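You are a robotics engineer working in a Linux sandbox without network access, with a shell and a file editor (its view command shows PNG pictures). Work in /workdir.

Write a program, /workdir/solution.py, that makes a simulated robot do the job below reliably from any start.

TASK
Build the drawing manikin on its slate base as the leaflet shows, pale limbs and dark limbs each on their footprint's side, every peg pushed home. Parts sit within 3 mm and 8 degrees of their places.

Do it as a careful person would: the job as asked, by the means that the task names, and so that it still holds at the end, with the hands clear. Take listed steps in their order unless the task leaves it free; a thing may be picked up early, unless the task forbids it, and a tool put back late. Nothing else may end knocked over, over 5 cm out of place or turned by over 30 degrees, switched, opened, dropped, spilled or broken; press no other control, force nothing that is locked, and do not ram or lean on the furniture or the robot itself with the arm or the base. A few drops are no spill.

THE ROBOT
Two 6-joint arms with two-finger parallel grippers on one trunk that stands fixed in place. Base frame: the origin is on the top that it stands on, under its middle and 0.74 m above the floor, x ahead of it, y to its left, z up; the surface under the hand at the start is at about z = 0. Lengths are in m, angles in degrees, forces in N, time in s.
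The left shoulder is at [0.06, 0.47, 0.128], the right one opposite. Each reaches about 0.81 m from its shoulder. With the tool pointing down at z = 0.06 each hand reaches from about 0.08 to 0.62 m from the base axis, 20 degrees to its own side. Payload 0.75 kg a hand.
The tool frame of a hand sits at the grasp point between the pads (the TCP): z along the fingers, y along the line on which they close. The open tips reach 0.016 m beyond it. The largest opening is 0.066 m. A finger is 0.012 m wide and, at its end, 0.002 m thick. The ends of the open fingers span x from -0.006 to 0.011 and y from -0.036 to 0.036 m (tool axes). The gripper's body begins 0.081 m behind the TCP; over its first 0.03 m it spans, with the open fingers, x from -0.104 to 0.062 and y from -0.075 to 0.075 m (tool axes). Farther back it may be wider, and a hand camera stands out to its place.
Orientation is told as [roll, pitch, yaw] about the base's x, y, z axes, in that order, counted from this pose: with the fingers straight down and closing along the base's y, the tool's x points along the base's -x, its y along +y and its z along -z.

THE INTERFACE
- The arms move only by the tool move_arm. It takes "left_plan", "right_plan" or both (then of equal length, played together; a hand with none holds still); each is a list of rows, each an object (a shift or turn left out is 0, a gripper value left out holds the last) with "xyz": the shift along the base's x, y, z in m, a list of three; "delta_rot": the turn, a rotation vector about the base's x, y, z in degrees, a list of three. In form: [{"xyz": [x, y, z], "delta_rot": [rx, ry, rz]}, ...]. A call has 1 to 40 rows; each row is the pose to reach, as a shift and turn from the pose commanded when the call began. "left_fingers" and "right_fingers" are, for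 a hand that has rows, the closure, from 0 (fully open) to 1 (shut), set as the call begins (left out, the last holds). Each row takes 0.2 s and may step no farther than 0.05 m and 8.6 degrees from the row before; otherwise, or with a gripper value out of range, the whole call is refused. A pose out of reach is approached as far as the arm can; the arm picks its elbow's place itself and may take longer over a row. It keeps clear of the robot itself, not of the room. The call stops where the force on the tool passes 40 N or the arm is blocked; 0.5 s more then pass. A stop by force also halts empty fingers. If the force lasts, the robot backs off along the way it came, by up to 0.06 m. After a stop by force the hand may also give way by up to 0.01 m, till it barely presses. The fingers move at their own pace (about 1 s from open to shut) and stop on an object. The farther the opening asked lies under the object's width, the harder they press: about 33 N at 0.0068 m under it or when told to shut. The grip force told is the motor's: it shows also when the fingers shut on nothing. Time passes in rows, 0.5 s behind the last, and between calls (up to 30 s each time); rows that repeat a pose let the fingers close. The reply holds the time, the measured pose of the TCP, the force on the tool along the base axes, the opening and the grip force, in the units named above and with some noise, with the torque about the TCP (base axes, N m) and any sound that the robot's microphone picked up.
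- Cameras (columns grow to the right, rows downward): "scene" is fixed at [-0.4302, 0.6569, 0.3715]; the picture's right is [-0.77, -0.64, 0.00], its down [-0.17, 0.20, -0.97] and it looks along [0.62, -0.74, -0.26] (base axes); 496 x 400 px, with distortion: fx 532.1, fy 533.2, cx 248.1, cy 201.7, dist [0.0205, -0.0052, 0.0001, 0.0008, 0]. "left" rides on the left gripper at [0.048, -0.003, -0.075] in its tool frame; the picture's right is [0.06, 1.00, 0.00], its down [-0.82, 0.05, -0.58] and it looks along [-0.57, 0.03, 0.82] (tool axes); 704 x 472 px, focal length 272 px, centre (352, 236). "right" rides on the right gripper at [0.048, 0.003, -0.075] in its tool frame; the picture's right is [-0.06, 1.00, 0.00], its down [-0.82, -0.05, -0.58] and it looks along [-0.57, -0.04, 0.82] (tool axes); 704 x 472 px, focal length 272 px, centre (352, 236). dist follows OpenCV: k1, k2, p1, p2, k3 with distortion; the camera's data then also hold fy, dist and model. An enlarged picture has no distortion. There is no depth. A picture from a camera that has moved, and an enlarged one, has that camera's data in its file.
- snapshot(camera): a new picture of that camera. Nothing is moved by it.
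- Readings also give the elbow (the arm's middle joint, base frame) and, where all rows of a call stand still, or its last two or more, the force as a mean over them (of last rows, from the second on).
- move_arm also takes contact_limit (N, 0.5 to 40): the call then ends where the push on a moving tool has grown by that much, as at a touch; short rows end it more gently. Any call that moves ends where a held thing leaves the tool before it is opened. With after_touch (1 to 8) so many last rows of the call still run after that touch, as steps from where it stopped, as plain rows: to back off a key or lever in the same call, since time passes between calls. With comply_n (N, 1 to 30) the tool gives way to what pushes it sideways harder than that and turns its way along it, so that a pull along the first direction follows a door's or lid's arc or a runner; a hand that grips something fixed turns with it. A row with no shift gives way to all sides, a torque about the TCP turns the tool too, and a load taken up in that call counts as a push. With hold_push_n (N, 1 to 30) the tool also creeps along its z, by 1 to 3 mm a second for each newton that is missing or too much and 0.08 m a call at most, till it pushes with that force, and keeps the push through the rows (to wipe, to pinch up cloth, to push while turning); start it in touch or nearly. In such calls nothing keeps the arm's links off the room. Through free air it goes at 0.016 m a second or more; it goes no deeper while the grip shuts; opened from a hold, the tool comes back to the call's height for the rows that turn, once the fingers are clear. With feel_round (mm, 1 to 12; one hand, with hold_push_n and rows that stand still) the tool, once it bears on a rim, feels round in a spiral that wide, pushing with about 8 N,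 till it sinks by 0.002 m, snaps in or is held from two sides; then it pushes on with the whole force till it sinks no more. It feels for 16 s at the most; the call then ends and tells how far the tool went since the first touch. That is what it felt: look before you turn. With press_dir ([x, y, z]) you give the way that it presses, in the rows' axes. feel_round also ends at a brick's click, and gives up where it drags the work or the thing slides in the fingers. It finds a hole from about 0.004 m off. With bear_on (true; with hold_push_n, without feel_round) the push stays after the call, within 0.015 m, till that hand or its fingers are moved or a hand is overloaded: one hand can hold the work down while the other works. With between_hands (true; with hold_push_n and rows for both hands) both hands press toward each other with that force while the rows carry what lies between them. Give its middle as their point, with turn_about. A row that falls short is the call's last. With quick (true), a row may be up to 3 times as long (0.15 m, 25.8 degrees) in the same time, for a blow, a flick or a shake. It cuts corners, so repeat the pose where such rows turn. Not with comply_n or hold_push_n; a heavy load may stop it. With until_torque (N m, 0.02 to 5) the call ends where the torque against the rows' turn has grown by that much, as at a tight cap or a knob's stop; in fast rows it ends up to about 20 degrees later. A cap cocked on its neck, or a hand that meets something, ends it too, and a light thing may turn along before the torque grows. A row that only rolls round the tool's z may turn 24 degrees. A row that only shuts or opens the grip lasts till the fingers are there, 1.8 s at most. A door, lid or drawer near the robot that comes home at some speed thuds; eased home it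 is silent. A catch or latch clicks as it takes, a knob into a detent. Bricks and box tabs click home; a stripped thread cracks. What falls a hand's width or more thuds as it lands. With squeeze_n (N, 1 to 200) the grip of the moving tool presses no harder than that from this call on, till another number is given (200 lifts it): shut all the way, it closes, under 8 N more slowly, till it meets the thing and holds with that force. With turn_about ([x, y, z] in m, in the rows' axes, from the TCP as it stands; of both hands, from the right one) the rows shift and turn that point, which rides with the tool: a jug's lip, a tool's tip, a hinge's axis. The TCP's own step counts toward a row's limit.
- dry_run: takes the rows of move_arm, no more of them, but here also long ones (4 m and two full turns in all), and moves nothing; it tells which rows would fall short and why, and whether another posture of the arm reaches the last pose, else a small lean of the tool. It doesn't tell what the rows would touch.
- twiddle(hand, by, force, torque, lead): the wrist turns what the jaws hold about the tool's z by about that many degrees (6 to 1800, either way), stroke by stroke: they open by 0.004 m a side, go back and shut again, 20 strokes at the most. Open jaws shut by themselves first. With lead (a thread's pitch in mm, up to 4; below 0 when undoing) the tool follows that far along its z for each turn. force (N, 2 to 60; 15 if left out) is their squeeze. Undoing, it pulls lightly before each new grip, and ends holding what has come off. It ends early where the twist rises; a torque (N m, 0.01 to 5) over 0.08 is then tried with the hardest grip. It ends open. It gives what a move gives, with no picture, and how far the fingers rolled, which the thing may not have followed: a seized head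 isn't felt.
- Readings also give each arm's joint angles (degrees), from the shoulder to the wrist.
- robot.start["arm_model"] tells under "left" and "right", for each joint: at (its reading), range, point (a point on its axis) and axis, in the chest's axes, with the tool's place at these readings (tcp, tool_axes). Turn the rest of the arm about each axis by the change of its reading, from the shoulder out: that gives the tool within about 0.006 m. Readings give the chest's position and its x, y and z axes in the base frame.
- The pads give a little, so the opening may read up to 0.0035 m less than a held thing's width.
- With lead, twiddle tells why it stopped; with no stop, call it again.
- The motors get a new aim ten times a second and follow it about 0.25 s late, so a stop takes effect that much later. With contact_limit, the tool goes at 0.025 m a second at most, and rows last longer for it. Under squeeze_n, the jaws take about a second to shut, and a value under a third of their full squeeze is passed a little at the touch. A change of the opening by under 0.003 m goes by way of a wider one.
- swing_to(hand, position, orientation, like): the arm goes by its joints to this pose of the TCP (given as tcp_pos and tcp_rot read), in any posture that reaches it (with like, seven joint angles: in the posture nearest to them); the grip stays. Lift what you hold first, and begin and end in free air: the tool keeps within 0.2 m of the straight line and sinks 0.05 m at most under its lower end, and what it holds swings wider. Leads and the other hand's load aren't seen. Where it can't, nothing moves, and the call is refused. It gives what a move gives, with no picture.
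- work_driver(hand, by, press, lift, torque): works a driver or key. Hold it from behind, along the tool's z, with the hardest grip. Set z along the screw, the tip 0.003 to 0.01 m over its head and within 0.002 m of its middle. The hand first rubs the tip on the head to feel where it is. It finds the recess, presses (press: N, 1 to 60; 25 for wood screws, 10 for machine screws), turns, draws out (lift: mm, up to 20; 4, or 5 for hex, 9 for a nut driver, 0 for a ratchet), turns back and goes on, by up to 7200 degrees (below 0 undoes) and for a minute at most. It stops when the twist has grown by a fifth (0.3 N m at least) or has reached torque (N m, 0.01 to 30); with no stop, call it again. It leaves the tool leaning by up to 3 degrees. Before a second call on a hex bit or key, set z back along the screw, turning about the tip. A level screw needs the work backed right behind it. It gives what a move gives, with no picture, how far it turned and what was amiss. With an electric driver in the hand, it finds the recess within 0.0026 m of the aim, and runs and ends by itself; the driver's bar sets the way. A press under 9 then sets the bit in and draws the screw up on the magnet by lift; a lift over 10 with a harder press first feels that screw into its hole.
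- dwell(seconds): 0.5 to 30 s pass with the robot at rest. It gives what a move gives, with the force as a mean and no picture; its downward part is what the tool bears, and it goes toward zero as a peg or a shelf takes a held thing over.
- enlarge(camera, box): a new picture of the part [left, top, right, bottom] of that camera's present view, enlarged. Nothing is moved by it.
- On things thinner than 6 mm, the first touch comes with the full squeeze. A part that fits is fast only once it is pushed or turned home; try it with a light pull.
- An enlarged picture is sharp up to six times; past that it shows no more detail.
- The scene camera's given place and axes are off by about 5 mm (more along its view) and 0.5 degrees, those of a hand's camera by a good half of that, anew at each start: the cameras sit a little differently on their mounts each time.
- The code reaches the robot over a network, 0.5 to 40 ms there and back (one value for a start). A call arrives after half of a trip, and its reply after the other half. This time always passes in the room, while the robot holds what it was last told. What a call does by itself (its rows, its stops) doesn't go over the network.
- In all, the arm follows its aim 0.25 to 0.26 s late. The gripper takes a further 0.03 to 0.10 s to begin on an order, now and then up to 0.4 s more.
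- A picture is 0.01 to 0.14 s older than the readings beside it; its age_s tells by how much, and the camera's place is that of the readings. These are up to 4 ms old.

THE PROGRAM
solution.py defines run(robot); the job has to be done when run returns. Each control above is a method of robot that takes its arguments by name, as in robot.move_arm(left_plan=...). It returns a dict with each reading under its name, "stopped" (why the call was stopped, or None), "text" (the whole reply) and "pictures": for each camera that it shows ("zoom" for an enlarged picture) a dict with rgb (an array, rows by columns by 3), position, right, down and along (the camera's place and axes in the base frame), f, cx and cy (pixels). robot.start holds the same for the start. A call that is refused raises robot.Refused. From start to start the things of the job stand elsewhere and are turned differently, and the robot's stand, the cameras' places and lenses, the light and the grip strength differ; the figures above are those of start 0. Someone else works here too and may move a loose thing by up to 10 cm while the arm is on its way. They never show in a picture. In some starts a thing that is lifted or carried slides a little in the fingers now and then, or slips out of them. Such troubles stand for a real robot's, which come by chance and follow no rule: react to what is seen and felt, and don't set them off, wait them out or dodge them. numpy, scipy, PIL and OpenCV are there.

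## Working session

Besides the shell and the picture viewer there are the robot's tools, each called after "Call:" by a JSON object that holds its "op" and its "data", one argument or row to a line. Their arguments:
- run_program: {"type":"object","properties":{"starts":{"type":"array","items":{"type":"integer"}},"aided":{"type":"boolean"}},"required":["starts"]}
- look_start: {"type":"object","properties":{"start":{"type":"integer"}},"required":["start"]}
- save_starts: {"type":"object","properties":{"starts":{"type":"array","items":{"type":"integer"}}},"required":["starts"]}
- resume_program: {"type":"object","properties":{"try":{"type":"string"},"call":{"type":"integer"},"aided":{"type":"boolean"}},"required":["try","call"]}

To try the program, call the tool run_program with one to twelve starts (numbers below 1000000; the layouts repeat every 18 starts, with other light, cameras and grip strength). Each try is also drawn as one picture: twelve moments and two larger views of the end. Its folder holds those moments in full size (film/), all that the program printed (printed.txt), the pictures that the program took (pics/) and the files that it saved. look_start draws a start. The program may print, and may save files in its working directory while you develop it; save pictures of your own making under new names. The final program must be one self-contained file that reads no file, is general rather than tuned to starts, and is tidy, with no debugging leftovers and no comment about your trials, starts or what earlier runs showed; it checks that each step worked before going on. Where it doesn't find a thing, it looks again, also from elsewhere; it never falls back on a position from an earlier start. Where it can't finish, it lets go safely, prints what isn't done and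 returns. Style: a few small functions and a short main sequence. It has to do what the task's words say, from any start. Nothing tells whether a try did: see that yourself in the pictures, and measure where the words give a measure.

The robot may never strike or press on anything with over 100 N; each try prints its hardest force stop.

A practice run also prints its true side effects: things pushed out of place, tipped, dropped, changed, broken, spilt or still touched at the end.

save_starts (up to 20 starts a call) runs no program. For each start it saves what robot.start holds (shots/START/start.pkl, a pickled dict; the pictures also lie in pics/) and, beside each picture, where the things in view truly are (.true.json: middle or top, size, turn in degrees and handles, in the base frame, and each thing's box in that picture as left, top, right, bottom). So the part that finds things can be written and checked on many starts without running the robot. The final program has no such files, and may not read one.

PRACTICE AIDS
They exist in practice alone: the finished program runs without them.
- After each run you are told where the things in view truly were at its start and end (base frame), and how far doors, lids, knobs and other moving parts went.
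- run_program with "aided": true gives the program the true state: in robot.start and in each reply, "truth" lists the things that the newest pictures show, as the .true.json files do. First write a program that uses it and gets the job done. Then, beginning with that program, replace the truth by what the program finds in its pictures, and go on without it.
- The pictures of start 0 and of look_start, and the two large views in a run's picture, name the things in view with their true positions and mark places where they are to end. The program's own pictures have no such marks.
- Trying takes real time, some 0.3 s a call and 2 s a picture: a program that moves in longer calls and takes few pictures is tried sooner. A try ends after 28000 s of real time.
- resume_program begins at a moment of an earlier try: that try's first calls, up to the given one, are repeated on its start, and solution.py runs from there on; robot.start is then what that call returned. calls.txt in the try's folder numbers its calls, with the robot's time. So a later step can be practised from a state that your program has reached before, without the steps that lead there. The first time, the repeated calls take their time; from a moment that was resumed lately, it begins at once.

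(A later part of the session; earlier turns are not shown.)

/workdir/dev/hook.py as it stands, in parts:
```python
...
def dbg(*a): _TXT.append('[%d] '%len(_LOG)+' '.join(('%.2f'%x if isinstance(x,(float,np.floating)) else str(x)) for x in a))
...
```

```bash
cd /workdir && awk '/===== pale upper arm/{f=1} f{print; n++} n>38{exit}' runs/039_start66/dbg.txt | cut -c1-170; cat > dev/slip.py <<'E'
import glob,re,sys,numpy as np,collections
R=collections.defaultdict(list)
for r in sorted(g for a in sys.argv[1].split(',') for g in glob.glob('/workdir/runs/'+a+'*')):
    for s in open(r+'/dbg.txt').read().split('=====')[1:]:
        name=re.sub(r' \d+','',s.split('\n')[0]).strip();kind=name.replace('pale ','').replace('dark ','');seq=None
        if kind not in ('pelvis','upper arm','forearm','hand'): continue
        for l in s.split('\n'):
            v=np.array(re.findall(r'-?\d+\.?\d*',l),float)
            if '] held' in l: seq=[]
            if seq is None: continue
            if '] down' in l: seq.append((v[3],v[7]))
            elif 'MISSED' in l or 'TROUBLE' in l:
                if kind in sys.argv[2:]: print(r[-11:],name,l[6:45],' '.join('%.1f/%.0f'%x for x in seq[-9:]))
                seq=None
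            elif '] check' in l:
                if seq: R[kind].append((seq[-1][0],r[-11:],name))
                seq=None
for k,v in R.items():
    print(k,len(v),np.round(np.percentile([x[0] for x in v],[0,10,50,90,100]),1),sorted(v)[-4:])
E
python3 dev/slip.py 03 pelvis "upper arm" | cut -c1-260
```

```text
[492] ===== pale upper arm 492
[492] costs [ 5.08 12.23   inf   inf]
[494] grip left 25.00 [-80.03  -6.48 143.97  -1.32  17.53   2.1 ] [-73.37  15.76  56.25  -0.59  83.08   2.18]
[494] route 0.00 22.00 114.00
[496] locate [ 0.52 -0.72  0.52 -0.01 -0.01  0.29] 0.91 0.98 vs truth [ 6.5 -2.   0.4  0.   0.   0.3] tilt 0
[499] locate [-0.23 -0.27 -0.5   0.15  0.03  0.02] 0.90 0.98 vs truth [ 6.3 -2.3 -0.1  0.2  0.   0.4] tilt 0
[500] grasp err [-0.51 -0.5   0.43 -0.19  0.06 -0.13]
[501] width 22.50 24.00
[502] route 0.00 22.00 114.00
[505] figure [-1.31 -1.47 -0.05  0.21 -0.29  0.21] 0.88 pp(0.0,0.1,0.0,0.1)
[505] held [ 0.09 -0.07 -0.09  0.28 -0.02  0.66] 0.90
[507] figure [ 0.03  0.09  0.13 -0.03  0.06  0.02] 0.87 pp(0.0,-0.1,-0.0,-0.1)
[507] held [ 0.12  0.02  0.02  0.19  0.29 -0.05] 0.84
[508] down [-0.42  0.94 20.43  0.06 -0.1  -0.09] 0.00 [6.2, -20.2, 12.0] tilt 0
[509] down [ 0.21 -1.08 15.64  0.05 -0.08 -0.05] 0.00 [5.8, -18.3, 10.7] tilt 0
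[510] down [-0.08 -0.26 15.37 -0.15 -0.13 -0.12] 0.00 [5.4, -17.9, 10.7] tilt 0
[511] down [-0.57  1.28 14.95  0.01  0.11  0.19] 0.70 [-1.4, 4.2, -3.1] tilt 2
[512] down [-0.51  0.03 14.88 -0.17 -0.04 -0.06] 1.40 [-3.8, 12.0, -0.1] tilt 1
[513] down [ 0.72  0.12 12.77  0.16  0.24 -0.04] 2 [-3.0, 10.3, -1.4] tilt 2
[514] down [ 0.12  0.18 11.35  0.05 -0.06  0.01] 2 [5.2, -16.1, 11.5] tilt 3
[515] down [-0.31  0.1  11.45 -0.09 -0.13 -0.11] 0.00 [4.7, -15.5, 9.0] tilt 3
[516] down [-0.18 -0.85 11.55 -0.27 -0.17  0.2 ] 0.65 [2.2, -7.4, 5.6] tilt 3
[517] down [ 0.69  0.76 11.29 -0.18  0.23  0.24] 1.30 [1.8, -7.3, 4.1] tilt 3
[518] down [-0.21  0.12  8.88  0.33 -0.1  -0.07] 1.50 [-2.4, 7.7, 2.8] tilt 4
[519] down [-0.39  0.35  8.76 -0.19 -0.14 -0.07] 1.50 [4.5, -15.6, 11.8] tilt 4
[520] down [-0.26 -0.48  8.75 -0.58  0.13 -0.01] 1.50 [-3.1, 9.7, 0.5] tilt 4
[521] down [ 0.02 -0.05  8.66 -0.18 -0.14  0.03] 1.50 [-2.7, 9.6, 2.6] tilt 4
[523] NOTE move_arm {'heard': 'thud'}
[524] route 0.00 22.00 114.00
[528] check [-0.19 -0.64  0.42  0.11 -0.56 -0.62] 0.87 0.05 TRUE [ -89.5    9.1 -293.   175. ] tilt 174 pp(0.0,-0.1,0.1,-0.1) pu(0.1,0.1,-0.4,-0.5)
[528] TROUBLE the pale upper arm has come off
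[528] route 0.00 22.00 114.00
[532] check [ 0.22  0.09 -0.23  0.03  0.22  0.66] 0.78 0.86 TRUE [0.  0.  0.8 0. ] tilt 0 pp(-0.0,0.0,0.2,0.6) pc(-0.2,0.0,0.0,0.1)
[532] ===== pale upper arm 532
[532] route 0.00 22.00 114.00
[534] route 0.00 22.00 114.00
[536] route 0.00 22.00 114.00
[538] route 0.00 22.00 114.00
[540] seen pale forearm 0.77 vs truth [ 6.2 -1.7 -0.2  0.1 -0.1 45.9] tilt 0
034_start11 dark upper arm MISSED TRUE [ 1.1  1.5 15.1  0. ] tilt  20.1/0 17.1/0 15.5/0 15.3/0 15.0/1 15.1/1 14.9/2 14.6/2 14.8/2
034_start11 dark upper arm MISSED TRUE [ 2.7 -0.1 15.1  0. ] tilt  18.6/0 16.2/0 15.3/0 15.2/0 15.2/1 15.2/1 15.1/2 15.1/2 15.0/2
037_start12 pale upper arm MISSED TRUE [ 0.8  1.2 15.1 -1. ] tilt  17.6/0 15.7/0 14.7/0 14.6/0 14.2/1 14.1/1 14.1/2 14.0/2 14.1/2
037_start12 pale upper arm MISSED TRUE [ 5.   1.1 21.1 -1. ] tilt  16.8/0 15.5/0 15.4/0 15.3/1 15.4/1 15.3/2 15.2/2 13.7/2 13.7/2
037_start12 pale upper arm TROUBLE the pale upper arm does not sho 
037_start16 dark upper arm MISSED TRUE [-0.8  0.2 15.1  0. ] tilt  18.2/0 17.9/0 16.5/1 15.0/1 14.8/1 14.3/1 14.6/2 14.4/2 14.4/2
pelvis 41 [-1.2 -0.7  0.2  1.4  2.5] [(np.float64(1.7), '038_start49', 'pelvis'), (np.float64(1.77), '/037_start7', 'pelvis'), (np.float64(1.83), '039_start67', 'pelvis'), (np.float64(2.5), '039_start66', 'pelvis')]
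upper arm 79 [-1.1 -0.8 -0.3  0.3  8.7] [(np.float64(0.7), '038_start48', 'pale upper arm'), (np.float64(0.73), '038_start46', 'pale upper arm'), (np.float64(0.78), '039_start67', 'pale upper arm'), (np.float64(8.66), '039_start66', 'pale upper arm')]
forearm 77 [-1.4 -0.7 -0.1  0.5  0.6] [(np.float64(0.56), '039_start69', 'dark forearm'), (np.float64(0.59), '038_start48', 'dark forearm'), (np.float64(0.6), '/032_start2', 'pale forearm'), (np.float64(0.6), '/037_start2', 'pale forearm')]
hand 61 [-3.9 -1.  -0.2  0.4  3. ] [(np.float64(0.56), '/034_start3', 'pale hand'), (np.float64(0.56), '038_start53', 'pale hand'), (np.float64(0.58), '037_start12', 'pale hand'), (np.float64(2.98), '038_start41', 'dark hand')]
```

```bash
cd /workdir && awk '/===== chest/{f=1} f{print; n++} n>48{exit}' runs/038_start42/dbg.txt | cut -c1-170; grep -n "upper arm\|\"chest\"" -A3 src/20_shapes.py
```

```text
[289] ===== chest 289
[289] costs [3.03 3.03 3.94 3.94]
[291] grip right 35.00 [  34.63    8.35  123.05   19.22   79.28 -154.42] [ 66.38  15.5   64.06  21.1   71.88 -37.73]
[291] route 0.00 22.00 114.00
[292] route 0.00 22.00 114.00
[294] locate [ 0.69  1.17  0.31  0.11  0.07 -0.06] 0.91 0.99 
[297] locate [ 0.11 -0.25 -0.49  0.02 -0.33 -0.03] 0.88 0.98 
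[300] grasp err [ 0.26  0.28  0.66  0.2  -0.26 -0.05]
[301] width 36.30 38.00
[302] route 0.00 22.00 114.00
[305] figure [ 1.24 -0.85  0.02 -0.11 -0.01 -0.01] 0.82 pp(0.0,-0.0,-0.1,-0.0)
[305] held [ 0.72  0.18  0.08  1.42 -0.46  1.46] 0.16
[305] held [ 4.94 -0.3  10.68 -0.16  5.33  1.61] 0.45
[305] TROUBLE the chest does not show in the hand
[306] put right 0.00 [  39.46   12.26  117.03   23.07   79.01 -148.13] [ 217.71 -239.42    9.  ]
[306] route 0.00 22.00 114.00
[309] down [ 1.12  0.67 12.57  0.15 -0.32  0.  ] 0.00 [1.1, 0.1, 4.3] 
[310] down [ 1.3   0.71 11.37  0.08 -0.31 -0.03] 0.00 [1.8, 1.0, 4.6] 
[311] down [ 1.3   0.72 10.95  0.25 -0.13 -0.14] 0.00 [-0.6, -0.6, 7.1] 
[312] down [ 1.2   0.67 10.95  0.32 -0.13 -0.  ] 0.60 [4.5, 1.8, 9.4] 
[313] down [ 1.    0.61 10.95  0.25 -0.13 -0.04] 1 [4.7, 2.5, 9.7] 
[314] down [ 0.81  0.71 10.94  0.26 -0.03 -0.04] 1 [5.2, 1.7, 9.8] 
[315] down [ 0.71  0.61 10.84  0.26 -0.03 -0.04] 1 [8.2, 4.2, 12.0] 
[318] route 0.00 22.00 114.00
[321] route 0.00 22.00 114.00
[323] route 0.00 22.00 114.00
[325] examined chest 0.93 0.03 
[325] route 0.00 22.00 114.00
[326] route 0.00 22.00 114.00
[330] check [ 0.17 -0.18 -0.05 -0.01  0.2   0.01] 0.87 0.87  pp(-0.0,-0.0,0.2,0.0)
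[330] ===== chest 330
[330] costs [2.85 2.85 3.65 3.65]
[332] grip right 35.00 [  39.46   12.58  116.78   22.71   79.2  -148.62] [ 66.37  15.5   64.05  21.1   71.9  -37.78]
[332] route 0.00 22.00 114.00
[333] route 0.00 22.00 114.00
[335] locate [ 0.27  0.65  0.57  0.05  0.08 -0.03] 0.89 0.99 
[338] locate [ 0.15 -0.31 -0.6  -0.05 -0.31  0.03] 0.88 0.99 
[341] grasp err [ 0.59  0.23  0.84  0.06 -0.27  0.04]
[342] width 36.30 38.00
[343] route 0.00 22.00 114.00
[346] figure [ 1.05 -0.94  0.61 -0.04 -0.09 -0.08] 0.83 pp(0.0,0.0,-0.0,-0.1)
[346] held [ 0.33  0.02  0.02  0.09 -0.46 -0.05] 0.84
[348] figure [ 0.48 -0.74  1.23 -0.14  0.14  0.18] 0.86 pp(0.0,-0.1,-0.1,0.1)
[348] held [-0.08 -0.02  0.12  0.08  0.34  0.05] 0.82
[349] down [-0.38 -0.78 13.68 -0.25 -0.09 -0.26] 0.00 [9.6, 20.1, 9.9] 
[350] down [ 0.73  0.33 10.04 -0.07 -0.17 -0.07] 0.00 [6.7, 17.5, 8.7] 
[351] down [-0.67 -0.12  7.34 -0.22  0.06  0.31] 0.00 [8.8, 19.6, 8.6] 
[352] down [-0.27  0.05  4.57  0.19  0.01  0.02] 0.00 [9.1, 19.0, 8.7] 
[353] down [ 0.38 -0.22  1.49  0.01 -0.19  0.03] 0.00 [0.9, 1.7, 1.4] 
57:    "chest": [barrel([0, 14, 30.1, 45, 53, 59.1, 62.7],
58-                     [15.94, 22.04, 27.31, 28.37, 27.22, 18.45, 6.07],
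59-                     [12.24, 15.58, 18.88, 18.31, 16.41, 12, 6.05]),
60-              slab(53, 7, 32, 40, 3.1), peg(62),
--
65:    "upper arm": [ball(9, 12, 0, 21),
66-                  barrel([9, 16.3, 25.7, 37.2, 46.9], [7.2, 8.64, 8.93, 7.98, 6.17],
67-                         y=9)[:, [2, 0, 1]],
68-                  ball(9, 9.47, 0, 15.5, x=54), peg(15.5, 54)],
```

```bash
cd /workdir && cat src/10_geometry.py; grep -n "joint 5" runs/039_start59/dbg.txt | head -3 | cut -c1-260; grep -n "joint 5" runs/039_start66/dbg.txt | head -2 | cut -c1-260; cat dev/sub.py
```

```text
"""Builds the drawing manikin on its slate base, part by part, guided by the hand cameras."""
import re
from functools import cached_property
from itertools import islice, product

import cv2
import numpy as np
from scipy.interpolate import CubicSpline
from scipy.ndimage import (binary_fill_holes, distance_transform_edt, gaussian_filter1d,
                           maximum_filter1d)
from scipy.optimize import least_squares
from scipy.spatial import ConvexHull
from scipy.spatial.transform import Rotation

MM = 0.001
DEG = np.pi / 180
MM_DEG = np.repeat([MM, DEG], 3)
SIDES = {"left": 1.0, "right": -1.0}


class Trouble(Exception):
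    """A step did not work out."""


# ---------------------------------------------------------------- geometry

def pose(rotation=np.eye(3), position=(0, 0, 0)):
    frame = np.eye(4)
    frame[:3, :3], frame[:3, 3] = rotation, position
    return frame


def shift(x=0.0, y=0.0, z=0.0):
    return pose(position=(x, y, z))


def turn(x=0.0, y=0.0, z=0.0):
    return pose(cv2.Rodrigues(np.array([x, y, z], float))[0])


def nudge(six):
    """A small motion from three shifts and a rotation vector."""
    return pose(turn(*six[3:])[:3, :3], six[:3])


def inverse(frame):
    return pose(frame[:3, :3].T, -frame[:3, :3].T @ frame[:3, 3])


def apply(frame, points):
    return np.asarray(points) @ frame[:3, :3].T + frame[:3, 3]


def change(start, end):
    """Shift and rotation vector that lead from one pose to another."""
    rotation = Rotation.from_matrix(end[:3, :3] @ start[:3, :3].T)
    return np.r_[end[:3, 3] - start[:3, 3], rotation.as_rotvec()]


def changed(start, six):
    return pose(turn(*six[3:])[:3, :3] @ start[:3, :3], start[:3, 3] + six[:3])


def distance(one, other):
    return np.linalg.norm(one[:3, 3] - other[:3, 3])


def yaw_of(frame):
    return np.arctan2(frame[1, 0], frame[0, 0])


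def lean_of(frame):
    return np.arccos(np.clip(frame[2, 2], -1, 1))


def levelled(frame, height):
    return shift(*frame[:2, 3], height) @ turn(z=yaw_of(frame))


def tool_pose(position, heading, tilt):
    """The fingers lean by tilt from straight down toward the heading; the camera is below."""
    return shift(*position) @ turn(z=heading) @ turn(y=np.pi - tilt)


# ---------------------------------------------------------------- arm kinematics

UPPER_ARM = np.array([0.05955, 0.0, 0.3])
FOREARM, WRIST_TO_TCP = 0.3, 0.1998
JOINT_RANGE = np.radians([[-170, -100, 20, -170, 12, -170], [170, 67, 172, 170, 122, 170]])


def shoulder(side):
    return np.array([0.06, 0.47 * SIDES[side], 0.128])


def elbow(side, q):
    """The frame at the elbow; its x runs along the forearm."""
    upper = shift(*shoulder(side)) @ turn(z=q[0]) @ turn(y=q[1]) @ shift(*UPPER_ARM)
    return upper @ turn(y=q[2] - np.pi / 2)


def forward(side, q):
    wrist = elbow(side, q) @ shift(FOREARM) @ turn(x=q[3]) @ turn(y=q[4])
    return wrist @ turn(x=q[5]) @ shift(WRIST_TO_TCP) @ turn(y=np.pi / 2)


def wrist_radius(q):
    """How far the wrist stands out from the axis of the arm's waist."""
    return UPPER_ARM @ [np.cos(q[1]), 0, np.sin(q[1])] + FOREARM * np.sin(q[1] + q[2])


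def jacobian(side, q, held=np.eye(4)):
    """How a frame that rides on the tool shifts and turns with each joint."""
    here = forward(side, q) @ held
    return np.stack([change(here, forward(side, q + d) @ held) for d in 1e-4 * np.eye(6)], 1) / 1e-4


def joints_for(side, tool):
    """Joint angles, elbow up, for a pose of the tool; the elbow is straight if it is too far."""
    x, y, z = tool[:3, 3] - WRIST_TO_TCP * tool[:3, 2] - shoulder(side)
    reach, upper = np.linalg.norm([x, y, z]), np.linalg.norm(UPPER_ARM)
    crank = np.arctan2(UPPER_ARM[0], UPPER_ARM[2])
    cosines = [(upper**2 + reach**2 - FOREARM**2) / (2 * upper * reach),
               (upper**2 + FOREARM**2 - reach**2) / (2 * upper * FOREARM)]
    at_shoulder, at_elbow = np.arccos(np.clip(cosines, -1, 1))
    waist = np.arctan2(y, x)
    lift = np.arctan2(np.hypot(x, y), z) - at_shoulder - crank
    bend = np.pi - at_elbow + crank
    m = (turn(z=waist) @ turn(y=lift + bend - np.pi / 2)).T @ tool @ turn(y=-np.pi / 2)
    return np.array([waist, lift, bend, np.arctan2(m[1, 0], -m[2, 0]),
                     np.arccos(np.clip(m[0, 0], -1, 1)), np.arctan2(m[0, 1], m[0, 2])])


507:[642] NOTE move_arm {'left hand out of reach, approached as far as the arm can': 'row 8 (row 8: joint 5 at its end (1 is at the shoulder); short by 0.009 m and 0.0 degrees)'}
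509:[644] NOTE move_arm {'left hand out of reach, approached as far as the arm can': 'row 1 (row 1: joint 5 at its end (1 is at the shoulder); short by 0.009 m and 0.0 degrees)'}
511:[646] NOTE move_arm {'left hand out of reach, approached as far as the arm can': 'row 1 (row 1: joint 5 at its end (1 is at the shoulder); short by 0.008 m and 0.0 degrees)'}
939:[1365] NOTE move_arm {'right hand out of reach, approached as far as the arm can': 'row 8 (row 8: joint 5 at its end (1 is at the shoulder); short by 0.007 m and 0.0 degrees)'}
941:[1367] NOTE move_arm {'right hand out of reach, approached as far as the arm can': 'row 1 (row 1: joint 5 at its end (1 is at the shoulder); short by 0.013 m and 0.0 degrees)'}
def sub(f,a,b,c=1):
    f='/workdir/'+f;s=open(f).read();assert a in s,(f,a);open(f,'w').write(s.replace(a,b) if c==0 else s.replace(a,b,c))
def between(f,a,b,new):
    f='/workdir/'+f;s=open(f).read();i=s.index(a);j=s.index(b,i) if b else len(s);open(f,'w').write(s[:i]+new+s[j:])
```

```bash
cd /workdir && awk '/===== pale upper arm 532/{f=1} /===== dark upper arm/{exit} f{print}' runs/039_start66/dbg.txt | grep -v "route\|\] down\|seen\|locate\|grasp err\|figure\|held" | cut -c1-170 | head -70; cat dev/hand3.py
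```

```text
[532] ===== pale upper arm 532
[540] fallen pale upper arm 0.80 172.08 vs truth mid [ 5.7 -2.2 -0.9] tilt 174
[546] examined pale upper arm 0.87 165.56 vs truth mid [ 4.8 -2.6  0.2] tilt 174
[549] grip left 134.14 [-86.45  30.94  91.31  32.4   70.61 154.78] [-91.61  37.33  89.33 127.18 116.07 -16.61]
[556] width 16.10 18.00
[557] put left 89.68 [-41.4   13.38 125.97 -27.38  80.02 -91.01] [163.73 278.95  20.94]
[570] MOVED pale manikin upper arm [140 261  27] [139 257  18] -108.00 -107.00 115
[578] examined pale upper arm 0.93 115.63 vs truth mid [ 5.9 -1.9 -0. ] tilt 115
[581] grip left 80.06 [-100.54   -4.43  147.85   47.65   53.12  -30.09] [-98.11  29.49  65.06  78.46 105.87 171.57]
[594] width 15.90 18.00
[595] put left 28.91 [-41.1   10.28 139.04 -43.91  71.71  56.55] [ 91.96 276.94  16.02]
[607] MOVED pale manikin upper arm [ 93 253  24] [ 76 245  18] -65.00 -60.00 115
[615] examined pale upper arm 0.93 114.90 vs truth mid [ 5.1 -2.7 -0.1] tilt 115
[618] grip left 80.15 [-99.72  12.93 123.63  17.96  77.17 -51.36] [-98.48  26.24  70.48  78.56 101.86 169.46]
[631] MOVED pale manikin forearm [170 123  42] [173 126  42] -81.00 -81.00 0
[631] MOVED pale manikin hand [ 50 176  28] [ 55 180  28] -82.00 -84.00 7
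[631] width 16.20 18.00
[632] put left 33.51 [-42.62  17.23 123.67 -27.59  81.02  54.6 ] [150.73 284.24  15.92]
[647] MOVED pale manikin upper arm [143 261  24] [129 257  18] -77.00 -74.00 115
[655] examined pale upper arm 0.93 114.89 vs truth mid [ 5.2 -2.   0.1] tilt 115
[658] grip left 85.03 [-93.16   2.7  135.18  28.12  64.   -37.25] [-98.36  30.13  67.51  82.65 106.39 170.29]
[665] width 16.10 18.00
[666] put left 33.51 [-45.55  14.13 132.53 -38.14  76.74  58.26] [ 97.56 277.65  16.51]
[679] MOVED pale manikin upper arm [ 91 252  23] [ 75 248  18] -78.00 -73.00 115
[686] examined pale upper arm 0.93 114.85 vs truth mid [ 6.3 -1.8 -0.4] tilt 115
[689] grip left 80.15 [-113.82    0.06  141.45   35.88   61.69  119.49] [-95.23  48.52  31.26  84.88 121.32   8.13]
[702] width 15.90 18.00
[703] put left 33.50 [ -42.45   16.05  124.75  -26.12   80.64 -105.91] [161.56 281.    15.93]
[720] MOVED pale manikin upper arm [142 262  23] [125 267  18] -107.00 -104.00 115
[728] examined pale upper arm 0.94 114.69 vs truth mid [ 5.3 -2.4 -0. ] tilt 115
[728] TROUBLE the pale upper arm does not stay standing
[732] check [ 0.15  0.09 -0.14  0.02  0.14  0.71] 0.77 0.85 TRUE [0.  0.  0.8 0. ] tilt 0 pp(-0.0,0.0,0.1,0.6) pc(-0.1,0.0,0.0,0.1)
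[732] ===== pale upper arm 732
[735] grip left 80.15 [-103.34   -1.75  144.87   41.03   58.87  -30.75] [-98.53  26.34  70.44  78.54 101.91 169.32]
[748] width 15.90 18.00
[749] put left 33.45 [-41.67  16.95 124.19 -28.37  80.85  54.44] [150.13 284.25  15.91]
[766] MOVED pale manikin upper arm [144 262  24] [124 256  18] -77.00 -72.00 115
[774] examined pale upper arm 0.93 114.52 vs truth mid [ 5.7 -2.1  0.2] tilt 115
[781] grip left 80.15 [-102.91   -3.54  145.68   41.     57.06  124.5 ] [-95.27  48.64  31.11  84.88 121.38   8.06]
[794] width 15.90 18.00
[795] put left 33.40 [ -55.16   15.05  126.4   -25.98   80.31 -104.87] [113.09 271.02  15.89]
[811] MOVED pale manikin upper arm [ 90 254  23] [ 74 263  18] -122.00 -117.00 115
[818] examined pale upper arm 0.93 115.05 vs truth mid [ 5.9 -2.5 -0.2] tilt 115
[821] grip left 80.15 [-117.97   -2.36  145.96   40.88   59.24  -31.98] [-98.53  26.34  70.44  78.54 101.91 169.32]
[834] width 16.00 18.00
[835] put left 33.56 [-41.04  16.76 124.76 -29.19  80.38  54.  ] [149.53 284.26  15.92]
[851] MOVED pale manikin upper arm [143 261  24] [127 256  18] -75.00 -70.00 114
[859] examined pale upper arm 0.92 114.45 vs truth mid [ 4.9 -2.6  0.2] tilt 115
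[862] grip left 85.08 [-97.82  -5.07 144.3   37.26  54.26 -50.42] [ -95.86   45.31   40.82   86.8   121.05 -177.33]
[870] width 16.10 18.00
[871] put left 42.92 [-42.71  12.55 126.81 -27.76  76.71  70.89] [161.47 281.46  17.28]
[883] MOVED pale manikin upper arm [141 261  23] [130 263  19] -103.00 -101.00 103
[891] examined pale upper arm 0.93 114.93 vs truth mid [ 4.7 -2.7 -0. ] tilt 115
[894] grip left 94.92 [-90.59  -4.15 140.51  26.16  56.26  -9.03] [-98.77  28.75  77.09  91.22 104.52 165.98]
[902] width 16.10 18.00
[903] put left 47.89 [-39.93  16.26 125.44 -30.4   79.77  53.35] [150.33 284.79  17.65]
[922] examined pale upper arm 0.93 49.84 vs truth mid [ 5.4 -2.6 -0.2] tilt 52
[922] TROUBLE the pale upper arm does not stay standing
[926] check [ 0.08  0.1  -0.12  0.03  0.11  0.71] 0.78 0.84 TRUE [0.  0.  0.8 0. ] tilt 0 pp(-0.0,0.0,0.1,0.6) pc(-0.1,0.0,0.0,0.1)
[926] ===== pale upper arm 926
[929] costs [2.84 3.35 3.58 4.15]
[931] grip left 20.85 [-89.71   3.   135.    29.    63.18 -35.73] [ -82.5    28.33   35.06   22.37  111.47 -177.19]
[944] width 16.20 18.00
[945] put left 0.00 [-47.11   6.71 126.16 -11.13  65.74  49.26] [202.25 289.96   9.2 ]
[969] examined pale upper arm 0.94 0.11 vs truth [ 5.9 -2.1 -0.2  0.1 -0.1 -0.3] tilt 0
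[969] costs [2.81 3.32 3.55 4.16]
[971] grip left 30.00 [ -62.85    9.05  125.84   13.59   72.94 -160.75] [-73.32  11.18  64.46  -0.69  74.41   1.76]
[979] width 22.50 24.00
[1006] check [ 0.04  0.4  -0.19 -0.29  0.75  0.41] 0.81 0.83 TRUE [-0.4  0.9  0.   0. ] tilt 1 pp(0.0,0.0,0.1,0.2) pu(0.0,-0.3,0.8,0.2)
import sys; RUN,name=sys.argv[1:]; sys.argv=sys.argv[:1]
exec(open('/workdir/dev/feas.py').read())
f0=pickle.load(open('/tmp/fallen_036_start5.pkl','rb'))['pale hand'][1]
S=state(RUN);S=S[min(S)];rng=np.random.default_rng(0)
p0=[d['pose'] for p,d in zip(kit(),S['parts']) if p.name==name][0];print(p0[:3,3])
for k in range(8):
    frame=shift(*(p0[:2,3]+rng.normal(size=2)*.02),f0[2,3])@turn(z=k*np.pi/4)@pose(f0[:3,:3])
    b,part=bench_for(S,name,frame);ob=b.obstacles(but=part);txt='';t0=time.time()
    for arm in b.arms_for(frame):
        g=righting_grips(arm,part,frame,ob);txt+=' R -' if not g else ' R %.0f(%.0f w%.0f cam%.1f)'%(lean_of(resting(g[0],frame))/DEG,180-lean_of(g[0].held)/DEG,g[0].width*1e3,g[0].held[0,2])
        if g:
            for i,r in enumerate(rests_for(b,g[0],frame)):
                if leads_on(b,part,r): txt+=' rest#%d %s'%(i,np.round(r[:3,3]*1e3));break
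            else: txt+=' norest'
            break
    print(RUN[-7:],name,np.round(frame[:2,3]*1000),'axis %.0f'%(np.arctan2(frame[1,2],frame[0,2])/DEG),txt,'%.0fs'%(time.time()-t0),flush=True)
```

```bash
cd /workdir && for r in runs/039_*; do echo $r; awk '/===== (pale|dark) hand/{h=1} h&&/\] width/{w=$3" "$4} h&&/\] put/{f=1; printf "   w=%s lean %s: ", w,$4} f&&/\] down/{gsub(/\[ */,"");gsub(/\]/,""); printf "%s ", $5} f&&/TROUBLE|examined/{print $2,$3,$4,$5,$6,$NF; f=0}' $r/dbg.txt | cut -c1-200; done
```

```text
runs/039_start54
   w=26.40 26.50 lean 0.00: 12.06 9.82 8. 5.41 1.46 TROUBLE stopped in row 1 one
   w=25.80 26.50 lean 0.00: 11.99 10.26 7.48 5.67 2.75 -0.17 -2.38 examined pale hand 0.90 0.15 0
runs/039_start59
runs/039_start61
runs/039_start66
   w=25.90 26.50 lean 0.00: 12.43 9.48 7.59 5.92 2.9 -0.7 -4.03 TROUBLE stopped in row 1 one
   w=12.10 13.00 lean 0.00: 15. 13.38 12.49 10.68 9.08 8.88 6.97 5.87 3.76 0.95 0.45 0.25 -0.06 -0.16 -0.16 examined dark hand 0.85 0.20 0
runs/039_start67
   w=12.20 13.00 lean 0.00: 13.99 13.06 11.77 10.95 10.16 8.74 8.24 6.54 4.92 2.4 0.49 -0.02 -0.02 -0.22 -0.43 -0.53 examined pale hand 0.86 0.07 0
   w=11.40 13.00 lean 0.00: 13.29 11.51 10.01 8.78 7.22 5.72 4. 1.2 0.93 0.85 0.96 0.96 0.96 examined dark hand 0.85 0.08 0
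runs/039_start68
   w=11.50 13.00 lean 0.00: 14.2 12.59 11.55 9.89 8.65 6.91 5.08 2.44 -1.16 -1.37 -1.28 -1.07 -1.08 -1.08 examined pale hand 0.87 0.03 0
runs/039_start69
   w=26.10 26.50 lean 0.00: 13.98 13.01 11.63 9.9 8.45 6.11 2.31 -1.33 -2.73 examined pale hand 0.90 0.08 0
   w=12.10 13.00 lean 0.00: 14.35 11.73 10.73 9.42 8.31 7.31 6. 3.89 0.17 -0.83 -0.95 -0.94 -1.05 -1.05 -1.15 examined dark hand 0.80 0.16 0
runs/039_start70
   w=26.00 26.50 lean 0.00: 12.33 9.56 6.77 3.79 0.43 TROUBLE stopped in row 1 one
   w=26.00 26.50 lean 0.00: 12.47 9.33 6.75 3.81 -0.79 -4.12 TROUBLE stopped in row 2 one
   w=37.60 26.50 lean 0.00: 12.19 9.78 7.8 6.45 3.6 -0.56 -3.91 examined pale hand 0.86 96.83 98
   w=36.60 26.50 lean 0.00: 12.26 10.28 7.51 4.73 0.97 -3.28 
```

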